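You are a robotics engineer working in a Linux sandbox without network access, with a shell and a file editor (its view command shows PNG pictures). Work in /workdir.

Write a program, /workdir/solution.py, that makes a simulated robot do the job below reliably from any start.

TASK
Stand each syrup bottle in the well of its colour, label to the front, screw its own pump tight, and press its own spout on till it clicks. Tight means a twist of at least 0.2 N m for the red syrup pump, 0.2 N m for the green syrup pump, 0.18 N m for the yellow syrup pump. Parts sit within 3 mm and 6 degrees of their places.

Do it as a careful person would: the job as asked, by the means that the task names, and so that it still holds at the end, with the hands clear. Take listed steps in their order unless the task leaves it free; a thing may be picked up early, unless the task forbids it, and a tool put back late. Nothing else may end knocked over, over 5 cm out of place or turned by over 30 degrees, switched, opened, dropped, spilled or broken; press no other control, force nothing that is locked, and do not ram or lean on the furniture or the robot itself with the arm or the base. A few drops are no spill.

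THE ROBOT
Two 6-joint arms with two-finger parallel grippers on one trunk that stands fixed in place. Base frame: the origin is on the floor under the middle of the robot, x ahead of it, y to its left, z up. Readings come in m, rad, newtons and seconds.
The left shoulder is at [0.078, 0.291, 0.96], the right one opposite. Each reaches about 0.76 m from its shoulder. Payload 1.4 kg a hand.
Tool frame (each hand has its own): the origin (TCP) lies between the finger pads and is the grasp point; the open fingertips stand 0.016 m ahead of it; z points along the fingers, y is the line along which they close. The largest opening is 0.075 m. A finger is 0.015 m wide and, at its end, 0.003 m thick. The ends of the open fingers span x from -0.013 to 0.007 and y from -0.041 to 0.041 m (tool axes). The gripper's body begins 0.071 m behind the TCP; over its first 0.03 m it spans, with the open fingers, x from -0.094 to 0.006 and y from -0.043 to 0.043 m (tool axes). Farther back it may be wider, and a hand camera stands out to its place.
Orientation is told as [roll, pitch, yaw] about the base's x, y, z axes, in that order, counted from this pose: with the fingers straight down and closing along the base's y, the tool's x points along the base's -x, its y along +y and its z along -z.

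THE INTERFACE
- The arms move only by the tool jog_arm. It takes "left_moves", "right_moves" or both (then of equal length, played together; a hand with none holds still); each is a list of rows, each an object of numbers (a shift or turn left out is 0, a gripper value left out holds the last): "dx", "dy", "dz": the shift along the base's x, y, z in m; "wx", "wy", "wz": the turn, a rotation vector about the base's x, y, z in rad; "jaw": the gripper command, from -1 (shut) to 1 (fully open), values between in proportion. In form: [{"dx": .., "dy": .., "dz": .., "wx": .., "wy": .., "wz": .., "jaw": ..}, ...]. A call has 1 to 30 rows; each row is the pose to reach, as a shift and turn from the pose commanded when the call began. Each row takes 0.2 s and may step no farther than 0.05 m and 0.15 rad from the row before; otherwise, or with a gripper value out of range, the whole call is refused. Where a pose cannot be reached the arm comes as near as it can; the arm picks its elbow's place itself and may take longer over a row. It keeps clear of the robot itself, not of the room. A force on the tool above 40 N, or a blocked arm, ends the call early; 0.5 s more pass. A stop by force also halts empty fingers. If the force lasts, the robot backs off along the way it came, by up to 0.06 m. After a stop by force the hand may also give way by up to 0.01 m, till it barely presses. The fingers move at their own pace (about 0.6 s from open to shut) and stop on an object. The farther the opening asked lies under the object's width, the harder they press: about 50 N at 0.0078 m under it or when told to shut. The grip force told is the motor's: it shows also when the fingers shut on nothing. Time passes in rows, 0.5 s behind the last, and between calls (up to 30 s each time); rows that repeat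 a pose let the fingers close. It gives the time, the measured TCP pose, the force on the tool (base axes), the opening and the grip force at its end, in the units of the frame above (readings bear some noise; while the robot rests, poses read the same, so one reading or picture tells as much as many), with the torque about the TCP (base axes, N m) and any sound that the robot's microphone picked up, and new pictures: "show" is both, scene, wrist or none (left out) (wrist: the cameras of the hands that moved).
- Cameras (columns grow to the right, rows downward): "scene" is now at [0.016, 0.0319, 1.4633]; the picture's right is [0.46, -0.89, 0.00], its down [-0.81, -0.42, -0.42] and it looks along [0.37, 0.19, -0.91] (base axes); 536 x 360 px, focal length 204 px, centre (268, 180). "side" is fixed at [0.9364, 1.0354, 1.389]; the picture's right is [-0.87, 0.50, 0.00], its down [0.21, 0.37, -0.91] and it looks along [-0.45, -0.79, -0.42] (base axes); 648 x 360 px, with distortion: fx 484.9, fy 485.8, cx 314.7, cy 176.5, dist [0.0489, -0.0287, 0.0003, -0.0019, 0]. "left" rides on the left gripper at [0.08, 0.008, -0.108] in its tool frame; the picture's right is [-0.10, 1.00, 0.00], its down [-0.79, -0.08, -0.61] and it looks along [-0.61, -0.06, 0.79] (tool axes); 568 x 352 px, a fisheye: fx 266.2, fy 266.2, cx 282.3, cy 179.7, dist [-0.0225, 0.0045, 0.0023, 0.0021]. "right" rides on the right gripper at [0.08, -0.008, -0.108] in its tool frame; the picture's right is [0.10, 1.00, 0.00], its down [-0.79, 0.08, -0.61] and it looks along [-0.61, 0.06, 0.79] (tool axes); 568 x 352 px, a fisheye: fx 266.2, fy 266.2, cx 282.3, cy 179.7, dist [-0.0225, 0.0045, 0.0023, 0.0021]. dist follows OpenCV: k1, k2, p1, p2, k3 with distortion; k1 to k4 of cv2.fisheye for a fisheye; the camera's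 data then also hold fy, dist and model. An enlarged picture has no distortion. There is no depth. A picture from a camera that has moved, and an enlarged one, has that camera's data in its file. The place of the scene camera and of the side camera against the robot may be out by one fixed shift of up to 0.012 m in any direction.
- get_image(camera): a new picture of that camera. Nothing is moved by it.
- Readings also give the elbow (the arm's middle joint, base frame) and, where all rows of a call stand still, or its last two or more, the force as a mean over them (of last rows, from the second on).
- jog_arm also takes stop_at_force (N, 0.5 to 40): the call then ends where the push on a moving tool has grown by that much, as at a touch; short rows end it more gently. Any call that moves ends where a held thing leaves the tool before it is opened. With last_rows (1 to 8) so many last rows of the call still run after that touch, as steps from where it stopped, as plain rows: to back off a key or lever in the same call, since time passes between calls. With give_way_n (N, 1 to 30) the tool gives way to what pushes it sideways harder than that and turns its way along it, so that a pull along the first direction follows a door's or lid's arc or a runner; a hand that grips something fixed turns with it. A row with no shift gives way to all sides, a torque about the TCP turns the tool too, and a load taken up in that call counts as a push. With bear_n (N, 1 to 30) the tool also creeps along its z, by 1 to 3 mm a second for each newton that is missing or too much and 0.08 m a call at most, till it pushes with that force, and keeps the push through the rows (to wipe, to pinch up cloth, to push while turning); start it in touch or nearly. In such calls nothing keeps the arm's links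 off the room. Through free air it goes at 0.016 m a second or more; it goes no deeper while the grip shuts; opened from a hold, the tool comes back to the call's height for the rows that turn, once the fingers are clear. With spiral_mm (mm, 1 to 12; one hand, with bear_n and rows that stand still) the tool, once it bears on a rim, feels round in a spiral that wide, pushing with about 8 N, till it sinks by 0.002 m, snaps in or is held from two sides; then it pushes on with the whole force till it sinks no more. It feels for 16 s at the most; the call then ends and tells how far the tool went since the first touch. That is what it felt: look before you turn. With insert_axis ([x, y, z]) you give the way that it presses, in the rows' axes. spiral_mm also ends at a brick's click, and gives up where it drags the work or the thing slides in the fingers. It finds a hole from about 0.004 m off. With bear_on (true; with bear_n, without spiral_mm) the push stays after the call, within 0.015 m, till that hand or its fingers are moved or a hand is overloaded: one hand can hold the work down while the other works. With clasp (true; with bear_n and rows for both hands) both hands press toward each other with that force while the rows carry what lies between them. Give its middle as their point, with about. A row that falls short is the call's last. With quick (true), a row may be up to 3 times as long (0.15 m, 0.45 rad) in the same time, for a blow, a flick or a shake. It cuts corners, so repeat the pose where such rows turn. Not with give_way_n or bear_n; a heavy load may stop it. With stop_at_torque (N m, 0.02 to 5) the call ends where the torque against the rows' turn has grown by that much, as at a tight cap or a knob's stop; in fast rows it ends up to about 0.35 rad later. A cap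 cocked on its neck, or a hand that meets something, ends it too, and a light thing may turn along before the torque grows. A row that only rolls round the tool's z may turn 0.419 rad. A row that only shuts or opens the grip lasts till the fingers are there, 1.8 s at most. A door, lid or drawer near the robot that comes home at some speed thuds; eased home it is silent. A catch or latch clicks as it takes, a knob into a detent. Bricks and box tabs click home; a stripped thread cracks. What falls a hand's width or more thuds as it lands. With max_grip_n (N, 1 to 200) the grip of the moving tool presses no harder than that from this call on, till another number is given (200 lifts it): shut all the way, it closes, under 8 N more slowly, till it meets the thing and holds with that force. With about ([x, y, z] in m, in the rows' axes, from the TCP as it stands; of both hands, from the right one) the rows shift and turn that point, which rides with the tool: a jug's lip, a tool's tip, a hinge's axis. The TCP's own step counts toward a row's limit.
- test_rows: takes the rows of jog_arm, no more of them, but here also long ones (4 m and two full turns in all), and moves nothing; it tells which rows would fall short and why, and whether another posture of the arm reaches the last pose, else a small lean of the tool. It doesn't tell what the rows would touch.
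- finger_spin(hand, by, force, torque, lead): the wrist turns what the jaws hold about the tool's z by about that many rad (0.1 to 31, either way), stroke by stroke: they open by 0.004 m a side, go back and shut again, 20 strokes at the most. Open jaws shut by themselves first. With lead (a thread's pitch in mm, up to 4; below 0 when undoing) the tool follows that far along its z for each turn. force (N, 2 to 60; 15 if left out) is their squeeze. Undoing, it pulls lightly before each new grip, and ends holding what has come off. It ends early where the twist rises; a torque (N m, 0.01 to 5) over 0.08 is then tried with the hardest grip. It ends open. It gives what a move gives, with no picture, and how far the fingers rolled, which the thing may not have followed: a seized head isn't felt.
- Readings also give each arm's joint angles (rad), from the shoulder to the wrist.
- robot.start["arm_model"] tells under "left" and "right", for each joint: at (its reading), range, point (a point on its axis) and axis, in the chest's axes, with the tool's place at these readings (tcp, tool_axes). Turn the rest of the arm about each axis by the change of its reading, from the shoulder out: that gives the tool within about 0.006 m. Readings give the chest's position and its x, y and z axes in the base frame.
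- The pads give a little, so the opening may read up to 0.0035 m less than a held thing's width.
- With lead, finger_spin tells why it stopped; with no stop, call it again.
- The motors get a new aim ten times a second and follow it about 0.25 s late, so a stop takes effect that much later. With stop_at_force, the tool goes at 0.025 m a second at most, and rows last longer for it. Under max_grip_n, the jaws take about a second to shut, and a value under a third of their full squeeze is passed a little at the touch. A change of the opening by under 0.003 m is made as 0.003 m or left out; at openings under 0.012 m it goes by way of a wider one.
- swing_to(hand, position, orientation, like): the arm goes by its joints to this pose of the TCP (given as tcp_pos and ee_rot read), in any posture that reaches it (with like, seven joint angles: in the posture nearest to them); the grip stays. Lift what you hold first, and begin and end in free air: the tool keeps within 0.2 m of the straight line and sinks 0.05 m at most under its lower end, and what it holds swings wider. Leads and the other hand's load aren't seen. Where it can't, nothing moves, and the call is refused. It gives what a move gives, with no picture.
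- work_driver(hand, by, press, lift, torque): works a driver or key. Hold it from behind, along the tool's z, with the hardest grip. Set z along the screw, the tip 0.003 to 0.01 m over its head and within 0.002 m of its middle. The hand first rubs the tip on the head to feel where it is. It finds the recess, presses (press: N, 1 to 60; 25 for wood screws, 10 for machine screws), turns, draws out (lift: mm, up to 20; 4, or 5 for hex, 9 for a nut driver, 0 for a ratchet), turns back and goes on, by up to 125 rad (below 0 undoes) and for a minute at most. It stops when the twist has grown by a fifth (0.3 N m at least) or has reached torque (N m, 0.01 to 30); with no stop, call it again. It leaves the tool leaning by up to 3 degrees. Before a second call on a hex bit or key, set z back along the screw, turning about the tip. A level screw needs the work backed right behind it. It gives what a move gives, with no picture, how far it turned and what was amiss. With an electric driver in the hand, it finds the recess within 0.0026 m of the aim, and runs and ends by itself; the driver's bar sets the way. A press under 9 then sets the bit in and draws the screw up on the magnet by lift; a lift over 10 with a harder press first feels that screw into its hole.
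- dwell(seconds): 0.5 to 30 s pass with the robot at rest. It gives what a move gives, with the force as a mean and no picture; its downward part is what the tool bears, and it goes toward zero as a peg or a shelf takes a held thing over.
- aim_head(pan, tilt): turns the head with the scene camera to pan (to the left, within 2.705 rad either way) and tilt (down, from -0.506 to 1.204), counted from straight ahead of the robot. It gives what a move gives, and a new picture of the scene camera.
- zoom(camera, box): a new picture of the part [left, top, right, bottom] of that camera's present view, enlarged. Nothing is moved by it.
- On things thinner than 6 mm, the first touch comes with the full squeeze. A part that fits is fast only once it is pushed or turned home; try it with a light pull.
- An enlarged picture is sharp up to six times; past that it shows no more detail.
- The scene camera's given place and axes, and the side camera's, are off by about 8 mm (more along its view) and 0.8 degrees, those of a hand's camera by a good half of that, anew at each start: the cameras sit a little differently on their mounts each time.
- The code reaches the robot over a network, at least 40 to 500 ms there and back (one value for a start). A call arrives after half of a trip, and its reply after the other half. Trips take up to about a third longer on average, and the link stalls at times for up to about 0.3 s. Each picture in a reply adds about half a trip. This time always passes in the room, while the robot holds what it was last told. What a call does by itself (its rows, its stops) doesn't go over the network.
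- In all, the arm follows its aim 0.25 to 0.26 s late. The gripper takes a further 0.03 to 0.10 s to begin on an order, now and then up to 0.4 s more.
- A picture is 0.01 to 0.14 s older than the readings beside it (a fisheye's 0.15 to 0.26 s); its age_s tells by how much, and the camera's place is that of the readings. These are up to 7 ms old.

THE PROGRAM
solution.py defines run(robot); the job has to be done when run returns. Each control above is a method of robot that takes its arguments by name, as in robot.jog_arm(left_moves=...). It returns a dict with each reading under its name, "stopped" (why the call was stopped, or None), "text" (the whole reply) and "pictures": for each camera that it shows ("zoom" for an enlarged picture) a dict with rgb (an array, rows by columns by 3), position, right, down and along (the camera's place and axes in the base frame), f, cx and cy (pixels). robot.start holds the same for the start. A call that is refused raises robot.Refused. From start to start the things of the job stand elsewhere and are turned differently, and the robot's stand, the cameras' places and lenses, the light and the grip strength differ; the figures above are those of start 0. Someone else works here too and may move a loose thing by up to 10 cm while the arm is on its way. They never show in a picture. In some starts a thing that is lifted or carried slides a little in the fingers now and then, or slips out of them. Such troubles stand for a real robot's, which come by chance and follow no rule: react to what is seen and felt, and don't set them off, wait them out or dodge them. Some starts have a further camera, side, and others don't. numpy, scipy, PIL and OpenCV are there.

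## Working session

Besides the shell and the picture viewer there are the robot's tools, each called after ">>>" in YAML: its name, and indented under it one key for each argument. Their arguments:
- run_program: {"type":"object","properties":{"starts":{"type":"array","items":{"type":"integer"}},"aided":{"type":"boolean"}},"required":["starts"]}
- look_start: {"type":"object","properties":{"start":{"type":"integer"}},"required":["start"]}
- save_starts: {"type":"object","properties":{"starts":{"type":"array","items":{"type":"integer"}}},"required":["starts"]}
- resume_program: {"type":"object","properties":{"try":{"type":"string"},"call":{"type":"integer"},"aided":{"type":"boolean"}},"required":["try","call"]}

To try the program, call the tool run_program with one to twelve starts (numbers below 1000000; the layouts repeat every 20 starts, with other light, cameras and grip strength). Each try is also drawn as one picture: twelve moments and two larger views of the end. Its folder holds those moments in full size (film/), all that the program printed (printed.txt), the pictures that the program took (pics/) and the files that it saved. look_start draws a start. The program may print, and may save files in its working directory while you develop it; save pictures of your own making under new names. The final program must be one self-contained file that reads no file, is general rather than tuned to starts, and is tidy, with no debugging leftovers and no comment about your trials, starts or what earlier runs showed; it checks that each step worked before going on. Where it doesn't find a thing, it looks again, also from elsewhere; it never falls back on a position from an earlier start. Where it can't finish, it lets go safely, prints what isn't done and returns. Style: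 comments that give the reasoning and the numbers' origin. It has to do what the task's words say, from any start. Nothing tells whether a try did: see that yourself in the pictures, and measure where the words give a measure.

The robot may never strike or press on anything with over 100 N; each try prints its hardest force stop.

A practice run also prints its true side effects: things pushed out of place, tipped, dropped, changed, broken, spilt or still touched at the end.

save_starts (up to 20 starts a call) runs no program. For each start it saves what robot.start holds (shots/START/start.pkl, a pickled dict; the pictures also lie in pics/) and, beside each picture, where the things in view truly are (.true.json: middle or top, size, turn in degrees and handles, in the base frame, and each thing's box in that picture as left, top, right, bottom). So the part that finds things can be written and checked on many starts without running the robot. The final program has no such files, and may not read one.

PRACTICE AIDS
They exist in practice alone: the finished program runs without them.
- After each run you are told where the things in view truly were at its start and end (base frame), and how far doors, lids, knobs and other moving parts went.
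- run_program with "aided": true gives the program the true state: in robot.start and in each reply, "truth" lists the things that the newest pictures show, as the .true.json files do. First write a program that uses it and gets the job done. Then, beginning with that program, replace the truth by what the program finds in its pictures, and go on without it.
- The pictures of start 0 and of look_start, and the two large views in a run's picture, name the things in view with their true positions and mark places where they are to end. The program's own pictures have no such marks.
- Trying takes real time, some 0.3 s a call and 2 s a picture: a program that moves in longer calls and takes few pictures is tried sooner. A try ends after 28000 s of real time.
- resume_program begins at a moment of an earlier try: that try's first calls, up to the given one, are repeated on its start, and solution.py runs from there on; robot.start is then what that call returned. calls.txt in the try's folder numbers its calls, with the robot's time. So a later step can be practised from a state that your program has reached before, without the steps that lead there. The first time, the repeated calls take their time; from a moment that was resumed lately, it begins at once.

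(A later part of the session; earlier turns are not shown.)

```bash
cd /workdir; cat src/g_bench* src/h_hands*
```

```text
# ---------------------------------------------------------------- finding the things

WORK_AREA = np.array([[0.27, -0.45], [0.70, 0.62]])     # where the arms can work on the table
# The merit from which a thing counts as found: midway between that of true and of chance fits.
FOUND = {"stand": 0.55, "rack": 0.6, "pump": 0.6, "bottle": 0.48, "spout": 0.62}
LEVELS = {"stand": STAND_TOP, "rack": RACK_TOP, "bottle": TRAY, "spout": TRAY}


def central(views, spot):
    """The view that shows a point nearest to its middle."""
    return min(views, key=lambda view: np.linalg.norm(view.pixels(spot) - view.size / 2))


def marks(thing):
    """The patches of colour by which a thing is looked for, and where they lie on it."""
    if thing.kind == "stand":
        return [(colour, [-36 * MM, well(colour)[1, 3], 0]) for colour in COLOURS]
    if thing.kind == "rack":
        return [(colour, hole[:3, 3] + 14 * MM * UP) for colour in COLOURS for hole in holes()]
    return [(thing.colour, np.array({"bottle": (-24, 0, 60), "spout": (-4, 0, 16)}[thing.kind]) * MM)]


class Bench:
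    """The things of the job, and what pictures tell of their places."""

    def __init__(self):
        self.stand, self.rack = Thing("stand"), Thing("rack")
        # The surest ones come first, so that their colours don't mislead the search for the rest.
        self.parts = {(kind, colour): Thing(kind, colour)
                      for kind in ("pump", "bottle", "spout") for colour in COLOURS}
        self.things = [self.stand, self.rack, *self.parts.values()]
        self.extent = None      # the hull of the things as first found, which is surely all table

    @property
    def standing(self):
        """The things whose places are known, which leaves out one that is carried."""
        return [thing for thing in self.things if thing.known]

    def columns(self, but=None):
        return [column for thing in self.standing if thing is not but for column in thing.columns()]

    def group(self, base, but=None):
        return [base] + [thing for thing in self.standing
                         if base in thing.supports() and but not in [thing] + thing.supports()]

    def free_holes(self, pump):
        taken = [other.pose for other in self.group(self.rack, pump)[1:]]
        return [hole for hole in holes()
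                if all(apart(self.rack.pose @ hole, pose)[0] > PITCH / 2 for pose in taken)]

    def fit(self, view, group, free, tries=3000):
        """Fits things as one body, less what other things hide of them."""
        thing, eye = group[0], view.eye[:3, 3]
        distance = np.linalg.norm(thing.middle - eye)
        shape = []
        for other in self.standing:
            pose = inverse(thing.pose) @ other.pose
            if other in group:
                shape += placed(other.shape, pose, rise=3 * len(other.supports()))
            elif other not in thing.supports() and (
                    thing in other.supports() or other is not self.stand
                    and np.linalg.norm(other.middle - eye) < distance):
                shape += placed(other.shape, pose, "cover", 20)
        return view.find(shape, inverse(view.eye) @ thing.pose, free, tries)

    def try_out(self, views, thing, rests, yaw, across):
        """Puts a thing where it fits best, near one of these places; tells whether it fits there."""
        best, best_rest = NO_FIT, None
        for rest in rests:
            thing.put(rest.pose, rest.seat)
            view, middle = central(views, thing.middle), thing.points.mean(0)
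            free = freedom(1 * DEG, yaw * (thing.kind != "pump"), across, across, middle)
            fit = self.fit(view, self.group(thing), free)
            if fit.shown > 0.5 and fit.merit > max(best.merit, FOUND[thing.kind]):
                # A camera tells a direction well and a distance badly, but the height is known.
                spot = view.spot(view.project(carry(fit.pose, middle)), thing.middle[2])
                pose = upright(spot, yaw_of(view.eye @ fit.pose)) @ frame(-middle)
                best, best_rest = fit, rest if rest.seat else Rest(pose, None)
        thing.put(*(best_rest.pose, best_rest.seat) if best_rest else [None])
        return thing.known

    def guesses(self, views, thing):
        """The few places where patches of colour that are not accounted for look most like a thing."""
        taken = [p for other in self.standing for p in placed(other.shape, other.pose)
                 if p.paint in COLOURS + ("wood",)]
        chance = np.random.default_rng(0).normal(size=(200, 6))
        scored = []
        for view, (paint, mark) in itertools.product(views, marks(thing)):
            twists = chance @ freedom(0, 5 * DEG, 3 * MM, 0, mark).T
            for pixel in view.blobs(paint, view.without(taken, inverse(view.eye), 3 * MM)):
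                spot = view.spot(pixel, LEVELS[thing.kind] + mark[2])
                if (np.clip(spot[:2], *WORK_AREA) == spot[:2]).all() and central(views, spot) is view:
                    poses = [upright(spot, yaw * DEG) @ frame(-np.array(mark))
                             for yaw in range(0, 180 if thing is self.rack else 360, 15)]
                    scores = np.array([view.contrast(thing.shape, inverse(view.eye) @ pose, twists, 3 * MM)
                                       for pose in poses])
                    scored += [(scores[k].max(), twisted(poses[k], twists[scores[k].argmax()]))
                               for k in np.argsort(-scores.max(1))[:3]]
        return [Rest(pose, None) for _, pose in sorted(scored, key=lambda item: -item[0])[:9]]

    def glass_guesses(self, views, bottle):
        """The few free places where edges look most like a bottle that shows no label."""
        cell, scored = 80 * MM, []
        steps = np.arange(-cell / 2, cell / 2, 4 * MM)
        shifts = box(steps, steps, (0,))
        for spot in box(*(np.arange(low + cell / 2, high, cell) for low, high in WORK_AREA.T), (TRAY,)):
            view = central(views, spot)
            for pose in (upright(spot, yaw * DEG) for yaw in range(0, 90, 15)):
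                twists = np.c_[0 * shifts, shifts @ pose[:3, :3]]
                scores = view.contrast(bottle.shape, inverse(view.eye) @ pose, twists, 3 * MM)
                scored.append((scores.max(), twisted(pose, twists[scores.argmax()])))
        poses = np.array([pose for _, pose in sorted(scored, key=lambda item: -item[0])])
        free = gaps(self.columns(), poses, np.array([[0, 0, 24, 15]]) * MM).min(1, initial=1) > 0
        return [Rest(pose, None) for pose in poses[free][:9]]

    def find_label(self, views, bottle):
        """Takes the label to be on the side that shows its colour, or else on the one least seen."""
        def evidence(pose, view):
            spots = carry(pose, box((-24,), (-12, 0, 12), (42, 50, 70, 78)) * MM)
            pixels = view.pixels(spots)[None]
            facing = max(unit(spots.mean(0) - view.eye[:3, 3]) @ pose[:3, 0], 0)
            return facing * np.mean(view.shows(pixels) * (sample(view.maps[bottle.colour], pixels) - 0.2))

        sides = [bottle.pose @ upright((0, 0, 0), yaw * DEG) for yaw in range(0, 360, 90)]
        bottle.put(max(sides, key=lambda pose: sum(evidence(pose, view) for view in views)))

    def seat_of(self, part):
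        under = {"pump": "bottle", "spout": "pump"}.get(part.kind)
        return self.parts[under, part.colour] if under else self.stand

    def goals(self, part):
        seat = self.seat_of(part)
        if part.kind == "bottle":
            return [Rest(well(part.colour), seat)]
        if part.kind == "pump":
            return [Rest(upright(PUMP_LOOSE * UP, yaw * DEG), seat) for yaw in range(0, 360, 15)]
        # The card shows the nozzles to the front, so a turned one is the very last resort.
        front = yaw_of(inverse(seat.pose) @ self.stand.pose)
        return [Rest(upright(SPOUT_HOME * UP, front + yaw * DEG), seat, 10 * abs(yaw))
                for yaw in (0, -15, 15, -30, 30, -60, 60)]

    def seats(self, thing):
        """The seats in which a part may be found."""
        rests = self.goals(thing)[:1] if thing.handled and self.seat_of(thing).known else []
        if thing.kind == "pump" and self.rack.known:
            rests += [Rest(hole, self.rack) for hole in self.free_holes(thing)]
        return rests

    def track(self, views, thing):
        return self.try_out(views, thing, [Rest(thing.pose, None)], 3 * DEG, 9 * MM)

    def seek(self, views, thing, rests=()):
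        rests = [*rests, *self.seats(thing), *(self.guesses(views, thing) if thing.kind in LEVELS else [])]
        return self.try_out(views, thing, rests, 5 * DEG, 5 * MM)

    def free_spots(self, views):
        """Places where a loose thing can stand: plain table or plain tray for 40 mm around."""
        cell = 5 * MM
        xs, ys = np.meshgrid(*(np.arange(*ends, cell) for ends in WORK_AREA.T))
        things = [p for thing in self.standing for p in placed(thing.shape, thing.pose)]
        rests = []
        for paint, height in (("grey", TABLE), ("pink", TRAY)):
            spots = np.dstack([xs, ys, np.full(xs.shape, height)])
            plain = np.zeros(xs.shape, bool)
            for view in views:
                ground = view.without(things, inverse(view.eye), 3 * MM) * view.maps[paint]
                pixels = view.pixels(spots)
                plain |= view.shows(pixels) & (sample(ground, pixels) > 0.5)
            room = cv2.distanceTransform(np.uint8(plain), cv2.DIST_L2, 5) * cell
            for spot, radius in zip(spots[::5, ::5].reshape(-1, 3), room[::5, ::5].ravel()):
                if radius > 40 * MM and cv2.pointPolygonTest(self.extent, spot[:2].tolist(), False) > 0:
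                    rests.append(Rest(frame(spot), None, 3 * np.exp((40 * MM - radius) / (10 * MM))))
        return rests
# ---------------------------------------------------------------- looking, taking and carrying

SQUEEZE = 45    # N


def convincing(fit):
    """Whether a fit in a hand's picture is true: by its colours or, as glare may wash those
    out, by all its edges. Chance fits stay under 0.3 and 0.5."""
    return fit.score > 0.4 or fit.merit > 0.6


class Lost(Setback):
    """A thing is not where it was thought to be."""

    def __init__(self, thing):
        super().__init__(f"{thing} is not where it was")
        self.thing = thing


class Hands:
    """Both arms at work among the things. One works at a time, while the other is parked."""

    def __init__(self, robot, bench):
        self.bench = bench
        self.arms = [Arm(robot, side) for side in ("left", "right")]
        self.doubted = None     # a thing that seemed to have moved at the last first look

    def travel(self, arm, goal, pace=30 * MM, **options):
        path = route(arm, goal, self.bench.columns(), arm.balls(options.get("opening", 0)))
        if arm.move(path, pace, **options):
            raise Setback(f"{arm} has met something on its way")

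    def park(self, arm):
        """Takes an arm out of the head's view; a load stays upright and low over the table."""
        side = np.sign(arm.base[1])
        homes = np.array([frame([0.22, 0.5 * side, 1.0], hand_axes(40 * DEG * side, 15 * DEG))])
        if arm.load:
            kept = upright((0, 0, 0), -azimuth_of(inverse(arm.hold))) @ inverse(arm.hold)
            homes = np.array([frame([0.38, 0.33 * side, z], kept[:3, :3])
                              for z in np.arange(0.88, 1.04, 0.025)])
        gap = gaps(self.bench.columns(), homes, arm.balls(0)).min(1, initial=1)
        home = homes[np.minimum(gap, WIDE_GAP).argmax()]
        if apart(arm.pose, home)[0] > 0.05:
            self.travel(arm, home, 45 * MM)

    def lift(self, arm):
        """Draws the load clear of its seat, with a look every 45 mm so as not to drag that along."""
        load, start = arm.load, arm.load_pose
        way = arm.way or (lambda height: raised(start, height))
        top = KINDS[load.kind].lift
        for height in np.linspace(0, top, int(np.ceil(top / (45 * MM))) + 1)[1:]:
            poses = [pose for pose in (way(height - 15 * MM), way(height))
                     if pose[2, 3] > arm.load_pose[2, 3]]
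            if poses:
                arm.move([pose @ inverse(arm.hold) for pose in poses], 10 * MM, touching=True)
                if load.seat and height < top:
                    with contextlib.suppress(Setback):
                        self.look(arm, load.seat)
        load.seat = arm.way = None

    def back_off(self, arm):
        """Gets clear of whatever the hand or its load is at."""
        if arm.load:
            if arm.load.seat:
                self.lift(arm)
        elif arm.at:
            arm.grip(KINDS[arm.at.kind].width + GAP)
            arm.at = None
            arm.move([backed(arm.pose, LOOK_BACK)], 15 * MM, touching=True)

    def calibrate(self, arm):
        """Finds how the hand's camera sits, from where it sees its own fingers."""
        arm.move([frame([0.34, 0.28 * np.sign(arm.base[1]), 0.99], hand_axes(0, 5 * DEG))])
        free = freedom(0.4 * DEG, 0.4 * DEG, 4 * MM, 4 * MM, arm.camera[:3, 3])
        poses = []
        for opening in (60 * MM, 40 * MM):
            arm.grip(opening)
            shape = finger_shape(arm.opening)
            view = arm.view(carry(arm.pose, np.vstack([p.points for p in shape[::2]])), 14 * MM)
            fit = view.unmasked().find(shape, inverse(arm.camera), free)
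            poses += [fit.pose] * int(convincing(fit))
        if poses:
            arm.camera = inverse(nudged(poses[0], offset(poses[0], poses[-1]) / 2))

    def check_load(self, arm, view):
        """Measures how the load lies in the fingers."""
        load, expected = arm.load, inverse(arm.camera) @ arm.hold
        azimuth, pads = azimuth_of(inverse(arm.hold)), KINDS[load.kind].pads * UP
        # Against a thing of its own colour the load has no edges to go by.
        shape = load.shape + [p for other in self.bench.standing for p in placed(
            [p for p in other.shape if p.paint == load.colour and other.kind == "pump"],
            inverse(arm.load_pose) @ other.pose, "cover", 20)]
        if load.kind == "bottle":
            view = view.unmasked()      # its outline shows best of all against the black fingers
        bare = load.kind == "bottle" and abs(azimuth) > 45 * DEG
        # A seat holds a thin tube or stem upright.
        loose = 0.5 * DEG if load.seat and load.kind != "bottle" else 2.5 * DEG

        # Between flat pads a thing can slide and swing, and a spout's low head can also cock.
        yaw, cock = {"bottle": (1, 0.6), "pump": (0, 0.6), "spout": (3, 1.5)}[load.kind]

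        def fit(slid, swung, cocked, width):
            axes = turn(azimuth * UP) @ turn(np.radians([cocked, swung, 0])) @ turn(-azimuth * UP)
            pose = expected @ frame(pads, axes) @ frame(slid * MM * UP - pads)
            free = freedom((width * cock * DEG, width * loose), yaw * DEG,
                           (width * 2.5 * MM, 0.6 * MM), width * 2.5 * MM, pads, azimuth)
            return view.find(shape, pose, free, 2000)

        best = fit(0, 0, 0, 1)
        searches = [(0.68, (-14, -7, 0, 7), (0,), (0,))]
        if load.kind == "spout":
            searches = [(0.68, (-6, 0, 6), (0,), (-8, 0, 8))]
        elif bare and load.seat:        # with neither label nor foot in view, any slide would fit
            searches = []
        elif load.kind == "bottle":     # only that is long enough to slide far and still be held
            searches.append((0.5, range(-35, 15, 10), range(-24, 25, 12), (0,)))
        for sure, *shifts in searches:
            if best.merit < sure and (bare or best.score < sure + 0.07):
                other = max((fit(*shift, 1.6) for shift in itertools.product(*shifts)),
                            key=lambda other: other.merit)
                # Among so many more poses, one may fit a little better by chance, and up to 0.55.
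                if other.merit > max(best.merit + 0.05, 0 if bare else 0.55):
                    best = other
        # Bare glass has no colour to go by, and chance edges alone bring it to 0.5.
        seen_before = arm.load_seen
        arm.load_seen = best.score > 0.55 if bare else convincing(best)
        if arm.load_seen:
            arm.hold = arm.camera @ best.pose
        elif not seen_before:           # a single poor view may be owed to what lies behind
            raise Setback(f"{load} is not seen in the fingers")

    def picture(self, arm, things, margin):
        """A view of these things and of the load, which is measured and then masked."""
        spots = [thing.spots for thing in things]
        spots += [carry(arm.load_pose, arm.load.points)] if arm.load else []
        view = arm.view(np.vstack(spots), margin)
        if arm.load:
            self.check_load(arm, view)
            view.hide(arm.load.shape, inverse(arm.camera) @ arm.hold, 2 * MM)
        return view

    def sight(self, arm, group, margin, lean, yaw, across, height, tries):
        """Locates the hand against a group of things; gives the pose at which it seemed to be."""
        view, guide = self.picture(arm, group, margin), group[0]
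        middle = carry(inverse(guide.pose), np.mean([thing.middle for thing in group], axis=0))
        free = freedom(lean, yaw * (guide.kind != "pump"), across, height, middle)
        fit = self.bench.fit(view, group, free, tries)
        if not convincing(fit):
            raise Lost(guide)
        arm.locate(guide.pose @ inverse(fit.pose) @ inverse(arm.camera))
        return view.eye @ fit.pose

    def first_look(self, arm, thing):
        """After a long way the reading may be out by 25 mm and 6 degrees, and the head by as much."""
        base, error = thing.base, arm.error
        wider = 1.7 if self.doubted is base else 1
        doubted, self.doubted = self.doubted, base
        self.sight(arm, self.bench.group(base), wider * 45 * MM, 2.8 * DEG, 4 * DEG,
                   wider * 14 * MM, 9 * MM, int(wider * 18000))
        # A greater jump may mean that the thing has been moved against the others.
        if doubted is not base and np.linalg.norm((arm.error - error)[:3]) > 45 * MM:
            arm.error = error
            raise Lost(base)
        self.doubted = None

    def look(self, arm, thing, but=None):
        """Measures where the hand is against a thing, after a short way."""
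        # The stand or the rack tells the hand's turn best; a thing in it has a little play.
        group = self.bench.group(thing.base, but)
        whole = not thing.seat or arm.sees(arm.pose, spots_of(group)) > 0.15
        if whole:
            self.sight(arm, group, 22 * MM, 1.2 * DEG, 2 * DEG, 5 * MM, 5 * MM, 6000)
        if thing.seat:
            try:
                return self.sight(arm, [thing], 14 * MM, 0.3 * DEG, 2 * DEG, 1 * MM, 2.5 * MM, 3000)
            except Lost:
                # A part that is home can't have left; it may be hidden by the load or its neighbours.
                if not (whole and thing.fast):
                    raise
        return thing.pose

    def inspect(self, arm, thing):
        """Measures how a thing sits in its seat, against the rest of the stand."""
        seen = self.look(arm, thing, but=thing)
        hand = inverse(thing.pose) @ arm.pose
        thing.put(level(seen), thing.seat)
        arm.locate(thing.pose @ hand)

    def draw_near(self, arm, thing, pose, spot, **options):
        """Brings the hand to a pose by a thing, and locates it there.

        The first look is taken from where the hand's error can do no harm and much is in view,
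        the second from as near as the spot that matters is in view.
        """
        shifts = np.array([up * UP - back * heading(azimuth_of(pose))
                           for back in np.arange(0, 0.2, 0.02) for up in np.arange(-0.06, 0.13, 0.02)
                           if back > -up - 0.01])
        poses = np.array([frame(shift) @ pose for shift in shifts])
        length = np.linalg.norm(shifts, axis=1)
        gap = gaps(self.bench.columns(), poses, arm.balls(options.get("opening", 0))).min(1)
        spots = spots_of(self.bench.group(thing.base))
        share = np.array([arm.sees(there, spots) for there in poses])
        cost = (length / 0.1 + 100 * (arm.room(poses) < 2 * DEG)
                + [10 * (1 - arm.sees(there, spot[None])) for there in poses])
        far = np.argmin(cost + np.maximum(WIDE_GAP - gap, 0) / (8 * MM) - 3 * share
                        + 20 * np.maximum(0.4 - share, 0))
        near = np.argmin(cost + np.maximum(min(gap[length.argmin()], 10 * MM) - gap, 0) / MM
                         + 20 * np.maximum(0.25 - share, 0))
        self.travel(arm, poses[far], **options)
        self.first_look(arm, thing)
        self.travel(arm, poses[near], 15 * MM)
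        self.look(arm, thing)
        if length[near] > MM:
            self.travel(arm, pose, 8 * MM)

    def approach(self, arm, thing, grip):
        """Brings the open fingers to either side of a thing."""
        def hand(distance):
            return backed(thing.pose @ grip, distance)

        self.draw_near(arm, thing, hand(LOOK_BACK), thing.middle, opening=KINDS[thing.kind].width + GAP)
        arm.at = thing
        arm.move([hand(LOOK_BACK / 2)], 15 * MM)
        self.look(arm, thing)
        if arm.move([hand(0)], 10 * MM, stop_at_force=12):
            raise Lost(thing)
        self.look(arm, thing)
        arm.settle(hand(0), 1.5 * MM)

    def clasp(self, arm, thing):
        arm.grip(0, max_grip_n=SQUEEZE)
        if abs(arm.opening - KINDS[thing.kind].width) > 4 * MM:
            raise Setback(f"the fingers have missed {thing}")

    def take(self, arm, thing, grip):
        self.approach(arm, thing, grip)
        hold = inverse(arm.pose) @ thing.pose
        self.clasp(arm, thing)
        # The pads centre the thing and square it to themselves.
        pads = KINDS[thing.kind].pads * UP
        hold = frame(carry(hold, pads) * [1, 0, 1],
                     swing(hold[:3, 2], hold[:3, 2] * [1, 0, 1]) @ hold[:3, :3]) @ frame(-pads)
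        arm.load, arm.hold, arm.load_seen = thing, hold, True
        thing.local, thing.handled = None, True

    def pick_up(self, arm, thing, grip):
        self.take(arm, thing, grip)
        arm.way = way_out(arm, arm.load_pose, arm.load_pose[:3, 3])
        self.lift(arm)
        self.picture(arm, [], 18 * MM)

    def let_go(self, arm, pose, seat=None):
        arm.load.put(pose, seat)
        arm.at, arm.load, arm.way = arm.load, None, None
        self.back_off(arm)
```

```bash
cd /workdir; cat src/i_skills* src/j_job*
```

```text
# ---------------------------------------------------------------- putting things in their places

# The pumps need 0.2 N m, the joints' friction may add 0.15 to the reading, and at about 0.9
# the stand begins to turn on the table.
TWIST = 0.55


def touch_down(hands, arm, height):
    """Lowers the load until it touches a top of about this height, and lets go."""
    def lowest():
        return carry(arm.load_pose, arm.load.points)[:, 2].min()

    # Friction in the joints may feign one touch, but not two at the same height.
    for _ in range(6):
        before = lowest()
        if not arm.shift((height - 30 * MM - before) * UP, 1.5 * MM, stop_at_force=6):
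            break
        if before - lowest() < 1.5 * MM:
            place = [*arm.load_pose[:2, 3], height]
            return hands.let_go(arm, upright(place, yaw_of(arm.load_pose)))
    raise Setback(f"{arm.load} finds nothing to stand on")


def set_down(hands, arm, rest):
    """Stands the load on the table or a tray."""
    stand = hands.bench.stand
    hover = raised(rest.pose, 40 * MM) @ inverse(arm.hold)
    hands.travel(arm, backed(hover, LOOK_BACK / 2))
    if stand.known and arm.sees(arm.pose, stand.spots) > 0.4:
        hands.first_look(arm, stand)
    else:
        hands.picture(arm, [], 18 * MM)
    hands.travel(arm, raised(rest.pose, 25 * MM) @ inverse(arm.hold), 10 * MM)
    touch_down(hands, arm, rest.pose[2, 3])


def into_well(hands, arm, rest):
    """Lowers a bottle into its well, one corner first.

    The well leaves less than 1 mm of play, which the arm can't hit. A leaning bottle's lowest
    corner goes in with room to spare; it is drawn into the well's corner, and there set upright.
    """
    bottle, stand = arm.load, rest.seat

    def hand(corner, lean, inset, depth):
        """The lowest corner lies `inset` mm inside the well's corner and `depth` mm under its rim."""
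        foot = corner * BOTTLE_WIDTH / 2
        leaning = turn(lean * DEG * unit(np.cross(UP, corner)))
        return (rest.pose @ frame(foot - corner * inset * MM + (WELL_DEPTH - depth * MM) * UP, leaning)
                @ frame(-foot) @ inverse(arm.hold))

    def ease(corner):
        poses = np.array([hand(corner, 13, -3, 6), hand(corner, 13, 15, -28)])
        gap = gaps(hands.bench.columns(), poses, hand_balls(arm.opening)).min()
        # A corner on the arm's side needs the least reach.
        return (min(arm.room(poses).min() / (10 * DEG), gap / (10 * MM), 1)
                - 0.1 * corner @ heading(azimuth_of(inverse(arm.hold))))

    corners = sorted(box((-1, 1), (-1, 1), (0,)), key=ease, reverse=True)
    corners = corners[:1] + [corner for corner in corners[1:] if ease(corner) > 0.3]
    hands.draw_near(arm, stand, hand(corners[0], 13, 15, -28), raised(rest.pose, WELL_DEPTH)[:3, 3])
    for corner in (corners * 3)[:3]:
        for station in ((13, 15, -22), (13, 15, -10), (13, 8.5, -3)):
            arm.move([hand(corner, *station)], 3 * MM, stop_at_force=12)
            hands.look(arm, stand)
        bottle.seat = stand
        # At 13 degrees, the two corners beside the lowest are in from a depth of 8 mm on. The
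        # aim lies 11 mm beyond the well's corner, as the wrist's play takes up to 7 mm of that.
        for stages in ([(13, 3.5, 2), (13, -11, 6)], [(13, -11, 14)], [(6, -11, 19)], [(1, -6, 24)],
                       [(0, 0, 33)]):
            if arm.move([hand(corner, *stage) for stage in stages], 1.5 * MM, True, stop_at_force=12):
                break
        hands.look(arm, stand)
        distance, angle = apart(arm.load_pose, rest.pose)
        if distance < 8 * MM and angle < 8 * DEG:
            break
        hands.lift(arm)
    else:
        raise Setback(f"{bottle} has caught on its well")
    hands.let_go(arm, rest.pose, stand)
    hands.inspect(arm, bottle)
    if apart(bottle.pose, rest.pose)[0] > 3 * MM:
        raise Setback(f"{bottle} does not stand on the floor of its well")
    bottle.put(rest.pose, stand)
    bottle.fast = True


def into_hole(hands, arm, rest):
    """Threads a pump's tube into a bottle or the rack, and lets the collar come to rest."""
    pump, seat = arm.load, rest.seat
    mouth = BOTTLE_HEIGHT - PUMP_LOOSE if seat.kind == "bottle" else 0
    spot = raised(rest.pose, mouth)[:3, 3]
    way = way_out(arm, rest.pose, spot)

    def hand(height):
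        return way(height) @ inverse(arm.hold)

    hands.draw_near(arm, seat, hand(mouth + TUBE_LENGTH + 22 * MM), spot)
    arm.move([hand(mouth + TUBE_LENGTH + 8 * MM)], 3 * MM)
    if arm.sees(arm.pose, spot[None]):
        hands.look(arm, seat)
    arm.settle(hand(mouth + TUBE_LENGTH + 8 * MM), 2.5 * MM)
    pump.seat, arm.way = seat, way
    # The pump's thick body enters from 30 mm on.
    for heights in ((85, 65), (50, 35), (20,)):
        if arm.move([hand(height * MM) for height in heights], 5 * MM, stop_at_force=8):
            raise Setback(f"{pump} has met something on its way into {seat}")
        hands.look(arm, seat)
    # The collar goes over the neck from 6 mm on, if it is within 2 mm of the middle.
    for _ in range(4):
        for height in (13 * MM, 8.5 * MM):
            arm.shift(way(height)[:3, 3] - arm.load_pose[:3, 3], 2 * MM)
            hands.look(arm, seat)
        arm.shift(0.5 * (rest.pose[:3, 3] - arm.load_pose[:3, 3]) * [1, 1, 0] - 13 * MM * UP,
                  1 * MM, stop_at_force=8)
        hands.look(arm, seat)
        if arm.load_pose[2, 3] - rest.pose[2, 3] < 3.5 * MM:
            return hands.let_go(arm, rest.pose, seat)
        arm.move([hand(20 * MM)], 3 * MM)
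        hands.look(arm, seat)
    raise Setback(f"{pump} has caught on {seat}")


def tighten(hands, pump):
    """Screws a pump down stroke by stroke, until it is low enough and bears the twist."""
    arm, tilt, first, last = best_stroke(hands.arms, pump, hands.bench.columns(pump))
    stations, drifts = np.linspace(last, first, 3), np.zeros((3, 6))

    def hand(azimuth, down=0.0):
        drift = np.array([np.interp(azimuth, stations, values) for values in drifts.T])
        return nudged(frame(pump.pose[:3, 3] - down * UP) @ grip_on("pump", azimuth, tilt), drift)

    def now():
        return first + wrap(azimuth_of(arm.pose) - first)

    def sweep(end, step, down=0.0, touching=True, **options):
        azimuths = np.linspace(now(), end, int(abs(end - now()) / step) + 2)[1:]
        return arm.move([hand(azimuth, down) for azimuth in azimuths], 25 * MM, touching, **options)

    def regrip():
        arm.grip(COLLAR_WIDTH + GAP)
        sweep(first, 7 * DEG, touching=False)
        hands.inspect(arm, pump)
        arm.settle(hand(first), 1.5 * MM)

    def twist_home():
        """Each 1.5 degrees past the thread's end wind the soft wrist up by about 0.18 N m."""
        for azimuth in np.arange(now(), last - 3 * DEG, -1.5 * DEG)[1:12]:
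            arm.move([hand(azimuth, 1.5 * MM)], touching=True)
            if arm.torque[2] > TWIST:
                return True
        return False

    hands.approach(arm, pump, inverse(pump.pose) @ hand(first))
    # The arm's error drifts by up to 10 mm along a stroke, which would lift the bottle. A stroke
    # with open fingers measures that. Only the turn about the pump is left as it comes.
    needs = np.zeros((2, 6))
    for k in (1, 0):
        sweep(stations[k], 5 * DEG)
        hands.look(arm, pump)
        needs[k] = offset(arm.pose, arm.command)
    regrip()
    drifts[:2, :5] = (needs - (arm.lag - arm.error))[:, :5]
    # The thread takes three turns, and up to one more to catch.
    for stroke in range(int(5 * 2 * np.pi / (first - last))):
        hands.clasp(arm, pump)
        # A light push keeps the collar on the thread, which sinks by 0.7 mm a stroke at most.
        bears = sweep(last, 3.2 * DEG, 1.5 * MM, stop_at_torque=0.25) and twist_home()
        regrip()
        if bears and pump.local[2, 3] < PUMP_TIGHT + 2 * MM:
            pump.local[:3, 3], pump.fast = PUMP_TIGHT * UP, True
            return hands.back_off(arm)
        if bears:
            # Stiff while still high, it is cross-threaded: turned back, it can catch anew.
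            for _ in range(stroke + 2):
                sweep(last, 7 * DEG)
                hands.clasp(arm, pump)
                sweep(first, 3.2 * DEG)
                regrip()
            raise Setback(f"{pump} has jammed on its thread")
    raise Setback(f"{pump} does not come tight")


def onto_stem(hands, arm, rest):
    """Sets a spout on its stem and presses it home. It finds the stem from 1.5 mm off at most."""
    spout, pump = arm.load, rest.seat

    def hand(height):
        return raised(rest.pose, height) @ inverse(arm.hold)

    def lower(height, pace):
        arm.shift(raised(rest.pose, height)[:3, 3] - arm.load_pose[:3, 3], pace)

    def miss():
        return offset(rest.pose, arm.load_pose)

    hands.draw_near(arm, pump, hand(40 * MM), rest.pose[:3, 3])
    spout.seat = pump
    for _ in range(6):
        arm.move([hand(28 * MM)], 3 * MM)
        hands.look(arm, pump)
        # The stem's tip stands 9.7 mm over the spout's place.
        for height in (19 * MM, 12.5 * MM):
            lower(height, 2 * MM)
            hands.look(arm, pump)
        if np.linalg.norm(miss()[3:]) > 3 * DEG:
            continue
        lower(5 * MM, 1 * MM)
        arm.push(arm.command, 8)
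        hands.look(arm, pump)
        if miss()[2] < 4 * MM:
            break
    else:
        raise Setback(f"{spout} does not find its stem")
    press_home(hands, arm, rest)


def press_home(hands, arm, rest):
    """Presses a spout, which sits about 1 mm high on its stem, until it clicks."""
    spout, slack, arm.sounds = arm.load, arm.slack, []
    for force in range(10, 35, 4):
        arm.push(slack, force)
        if "snap" in arm.sounds or arm.force[2] > 33:
            break
    # Without some push left, the hand would spring back and lift the bottle by the spout.
    arm.push(slack, 4)
    spout.fast = "snap" in arm.sounds
    hands.let_go(arm, rest.pose, rest.seat)
    hands.inspect(arm, spout)
    if not spout.fast:
        raise Setback(f"{spout} does not click")
    distance, angle = apart(spout.pose, rest.pose)
    if distance > 3 * MM or angle > 6 * DEG:
        print(f"{spout} has clicked, but seems {distance / MM:.0f} mm and {angle / DEG:.0f} degrees off")
# ---------------------------------------------------------------- the job

MOST_SETBACKS = 8       # for one part


class Job:
    def __init__(self, robot):
        self.robot, self.bench = robot, Bench()
        self.hands = Hands(robot, self.bench)
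        self.wide = None        # the head's whole view
        self.views = None       # its enlargements, as last taken with both hands empty
        self.lost = None

    def holder(self):
        return next((arm for arm in self.hands.arms if arm.load), None)

    def head_views(self):
        """Three overlapping enlargements of the work area."""
        views = []
        for y in np.linspace(*WORK_AREA[:, 1], 5)[1:4]:
            corners = self.wide.pixels(box(WORK_AREA[:, 0], (y - 0.16, y + 0.16), (TABLE, TABLE + 0.14)))
            views.append(enlarged(self.robot, "scene", np.maximum(corners.min(0), 0),
                                  np.minimum(corners.max(0), self.wide.size)))
        return views

    def survey(self):
        """Finds every loose thing anew, as someone may have moved it."""
        bench = self.bench
        for arm in self.hands.arms:
            self.hands.park(arm)
        views, lost, self.lost = self.head_views(), self.lost, None
        doubted = [lost, lost.base] if lost else []
        if self.holder():
            loose = [bench.stand]       # the waiting arm hides much of the rest
        else:
            self.views = views
            if lost and lost.seat and not lost.fast:
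                lost.put(None)
            loose = [thing for thing in bench.things if not thing.seat]
        last = {thing: [Rest(thing.pose, None)] for thing in loose if thing.known}
        for thing in last:
            if thing in doubted or not bench.track(views, thing):
                thing.put(None)
        for thing in loose:
            if not thing.known and not bench.seek(views, thing, last.get(thing, [])):
                if thing is bench.rack and thing in last:
                    thing.put(last[thing][0].pose)      # once empty, it has no colour to go by
        for thing in loose:
            if not thing.known and not self.holder():
                if not (thing.kind == "bottle" and self.seek_glass(views, thing)):
                    self.look_around(thing)
        if bench.extent is None:
            bench.extent = cv2.convexHull(np.float32([s[:2] for t in bench.standing for s in t.spots]))

    def hand_views(self, middle):
        """Views of a place by the nearer hand's camera: from as far round either side as the arm
        reaches, and from straight ahead."""
        bench, hands = self.bench, self.hands
        arm = min(hands.arms, key=lambda arm: np.linalg.norm(arm.base - middle))
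        for asides in (range(-100, -30, 10), range(100, 30, -10), (0,)):
            azimuths = bearing(arm, frame(middle)) + np.radians(asides)
            poses = np.array([frame(middle + 0.22 * UP - back * heading(azimuth), hand_axes(azimuth, 15 * DEG))
                              for azimuth in azimuths for back in (0.14, 0.08)])
            for pose in poses[arm.room(poses) > LEAST_ROOM][:1]:
                hands.travel(arm, pose)
                guides = [other for other in bench.standing if not other.seat and other.kind != "spout"
                          and arm.sees(pose, other.spots) > 0.7]
                if guides:
                    hands.doubted = max(guides, key=lambda other: arm.sees(pose, other.spots))
                    with contextlib.suppress(Lost):
                        hands.first_look(arm, hands.doubted)
                view = arm.view(middle + box((-0.13, 0.13), (-0.13, 0.13), (0, 0.12)), 0)
                hands.park(arm)
                yield view

    def seek_glass(self, views, bottle):
        """Looks for a bottle that turns its label away from the head."""
        bench, bottle.plain = self.bench, True
        try:
            if bench.try_out(views, bottle, bench.glass_guesses(views, bottle), 5 * DEG, 5 * MM):
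                bench.find_label([central(views, bottle.middle), *self.hand_views(bottle.pose[:3, 3])],
                                 bottle)
        finally:
            bottle.plain = False
        return bottle.known

    def look_around(self, thing):
        """Looks for a thing with the hands' cameras, beginning near the others of its kind."""
        kin = [other.middle for other in self.bench.standing if other.kind == thing.kind and not other.seat]
        middles = [np.array([0.47, y, TABLE]) for y in (0.35, 0.1, -0.15)]
        middles.sort(key=lambda middle: min([np.linalg.norm(middle - spot) for spot in kin], default=0))
        return any(self.bench.seek([view], thing) for middle in middles for view in self.hand_views(middle))

    def rests(self, part):
        if part.kind == "pump":
            places, step = [Rest(hole, self.bench.rack) for hole in self.bench.free_holes(part)], 15
        else:
            places, step = self.bench.free_spots(self.views), 30
        return [place._replace(local=place.local @ upright((0, 0, 0), yaw * DEG))
                for place in places for yaw in range(0, 360, step)]

    def carry(self, part, goals, rests):
        """Takes a part, unless it is held already, and puts it in the next place on its way."""
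        def plan():
            return next_leg(self.hands.arms, part, goals, rests, self.bench.columns(part))

        def deliver(rest):
            skill = {"bottle": into_well, "pump": into_hole, "spout": onto_stem}[part.kind]
            (skill if rest.seat else set_down)(self.hands, leg.arm, rest)

        leg = plan()
        if not leg.arm.load:
            origin = Rest(part.local, part.seat)
            part.failed_ways.append(leg.way)
            self.hands.pick_up(leg.arm, part, leg.grip)
            if leg.arm.slide > 11 * MM:
                deliver(origin)
                raise Setback(f"{part} has slid to the fingertips, and is put back")
            part.failed_ways.pop()
            leg = plan()
        deliver(leg.rest)

    def advance(self, part, setbacks):
        """Takes the next step with a part."""
        if self.lost or not self.holder():
            self.survey()
        if not self.bench.stand.known or not (part.known or self.holder()):
            raise Setback(f"{part if self.bench.stand.known else self.bench.stand} is not to be seen")
        seated = part.known and part.seat is self.bench.seat_of(part)
        if seated and part.kind == "pump":
            tighten(self.hands, part)
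        elif seated and part.kind == "spout":
            # It may have clicked unheard, so it is pressed again rather than lifted.
            rest = Rest(part.local, part.seat)
            leg = next_leg(self.hands.arms, part, [rest], [], self.bench.columns(part))
            self.hands.take(leg.arm, part, leg.grip)
            press_home(self.hands, leg.arm, rest)
        elif self.holder() and setbacks % 2 == 0:
            self.carry(part, self.rests(part), [])      # to take it afresh
        else:
            self.carry(part, self.bench.goals(part), self.rests(part))

    def recover(self, setback):
        print(setback)
        self.lost = setback.thing if isinstance(setback, Lost) else None
        for arm in self.hands.arms:
            with contextlib.suppress(Setback):
                self.hands.back_off(arm)

    def put_away(self):
        """Sets down what is held: in a proper place or, failing that, under the hand."""
        for _ in range(3):
            if self.holder():
                try:
                    self.carry(self.holder().load, self.rests(self.holder().load), [])
                except Setback as setback:
                    self.recover(setback)
        if self.holder():
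            arm = self.holder()
            with contextlib.suppress(Setback):
                self.hands.park(arm)
            with contextlib.suppress(Setback):
                touch_down(self.hands, arm, TABLE)

    def stage(self, kind):
        """Puts all parts of one kind in place, the far ones first, so as not to reach over any."""
        setbacks = {part: 0 for part in self.bench.things
                    if part.kind == kind and (kind == "bottle" or self.bench.seat_of(part).fast)}

        def turn_of(part):
            stand = self.bench.stand
            far = 0 if not stand.known else np.linalg.norm(
                (stand.pose @ well(part.colour))[:2, 3] - (0, -0.3 if kind == "pump" else 0))
            return not any(arm.load is part for arm in self.hands.arms), setbacks[part] // 2, -far

        # Each part takes up to four steps that work.
        for _ in range(len(setbacks) * (MOST_SETBACKS + 6)):
            waiting = [part for part in setbacks if not part.fast and setbacks[part] < MOST_SETBACKS]
            if not waiting:
                break
            part = min(waiting, key=turn_of)
            try:
                self.advance(part, setbacks[part])
            except Setback as setback:
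                setbacks[part] += 1
                self.recover(setback)
                if setbacks[part] == MOST_SETBACKS:
                    self.put_away()

    def do(self):
        for arm in self.hands.arms:
            self.hands.calibrate(arm)
            self.hands.park(arm)
        self.wide = View(self.robot.aim_head(pan=0.2, tilt=1.0)["pictures"]["scene"])
        self.survey()
        for kind in KINDS:
            self.stage(kind)

    def finish(self):
        self.put_away()
        for arm in self.hands.arms:
            with contextlib.suppress(Setback):
                self.hands.back_off(arm)
                self.hands.park(arm)
        undone = [str(part) for part in self.bench.parts.values() if not part.fast]
        print("Not in place: " + ", ".join(undone) if undone else "All three bottles are done.")


def run(robot):
    job = Job(robot)
    try:
        job.do()
    except (Setback, robot.Refused) as trouble:
        print(trouble)
    finally:
        job.finish()
```

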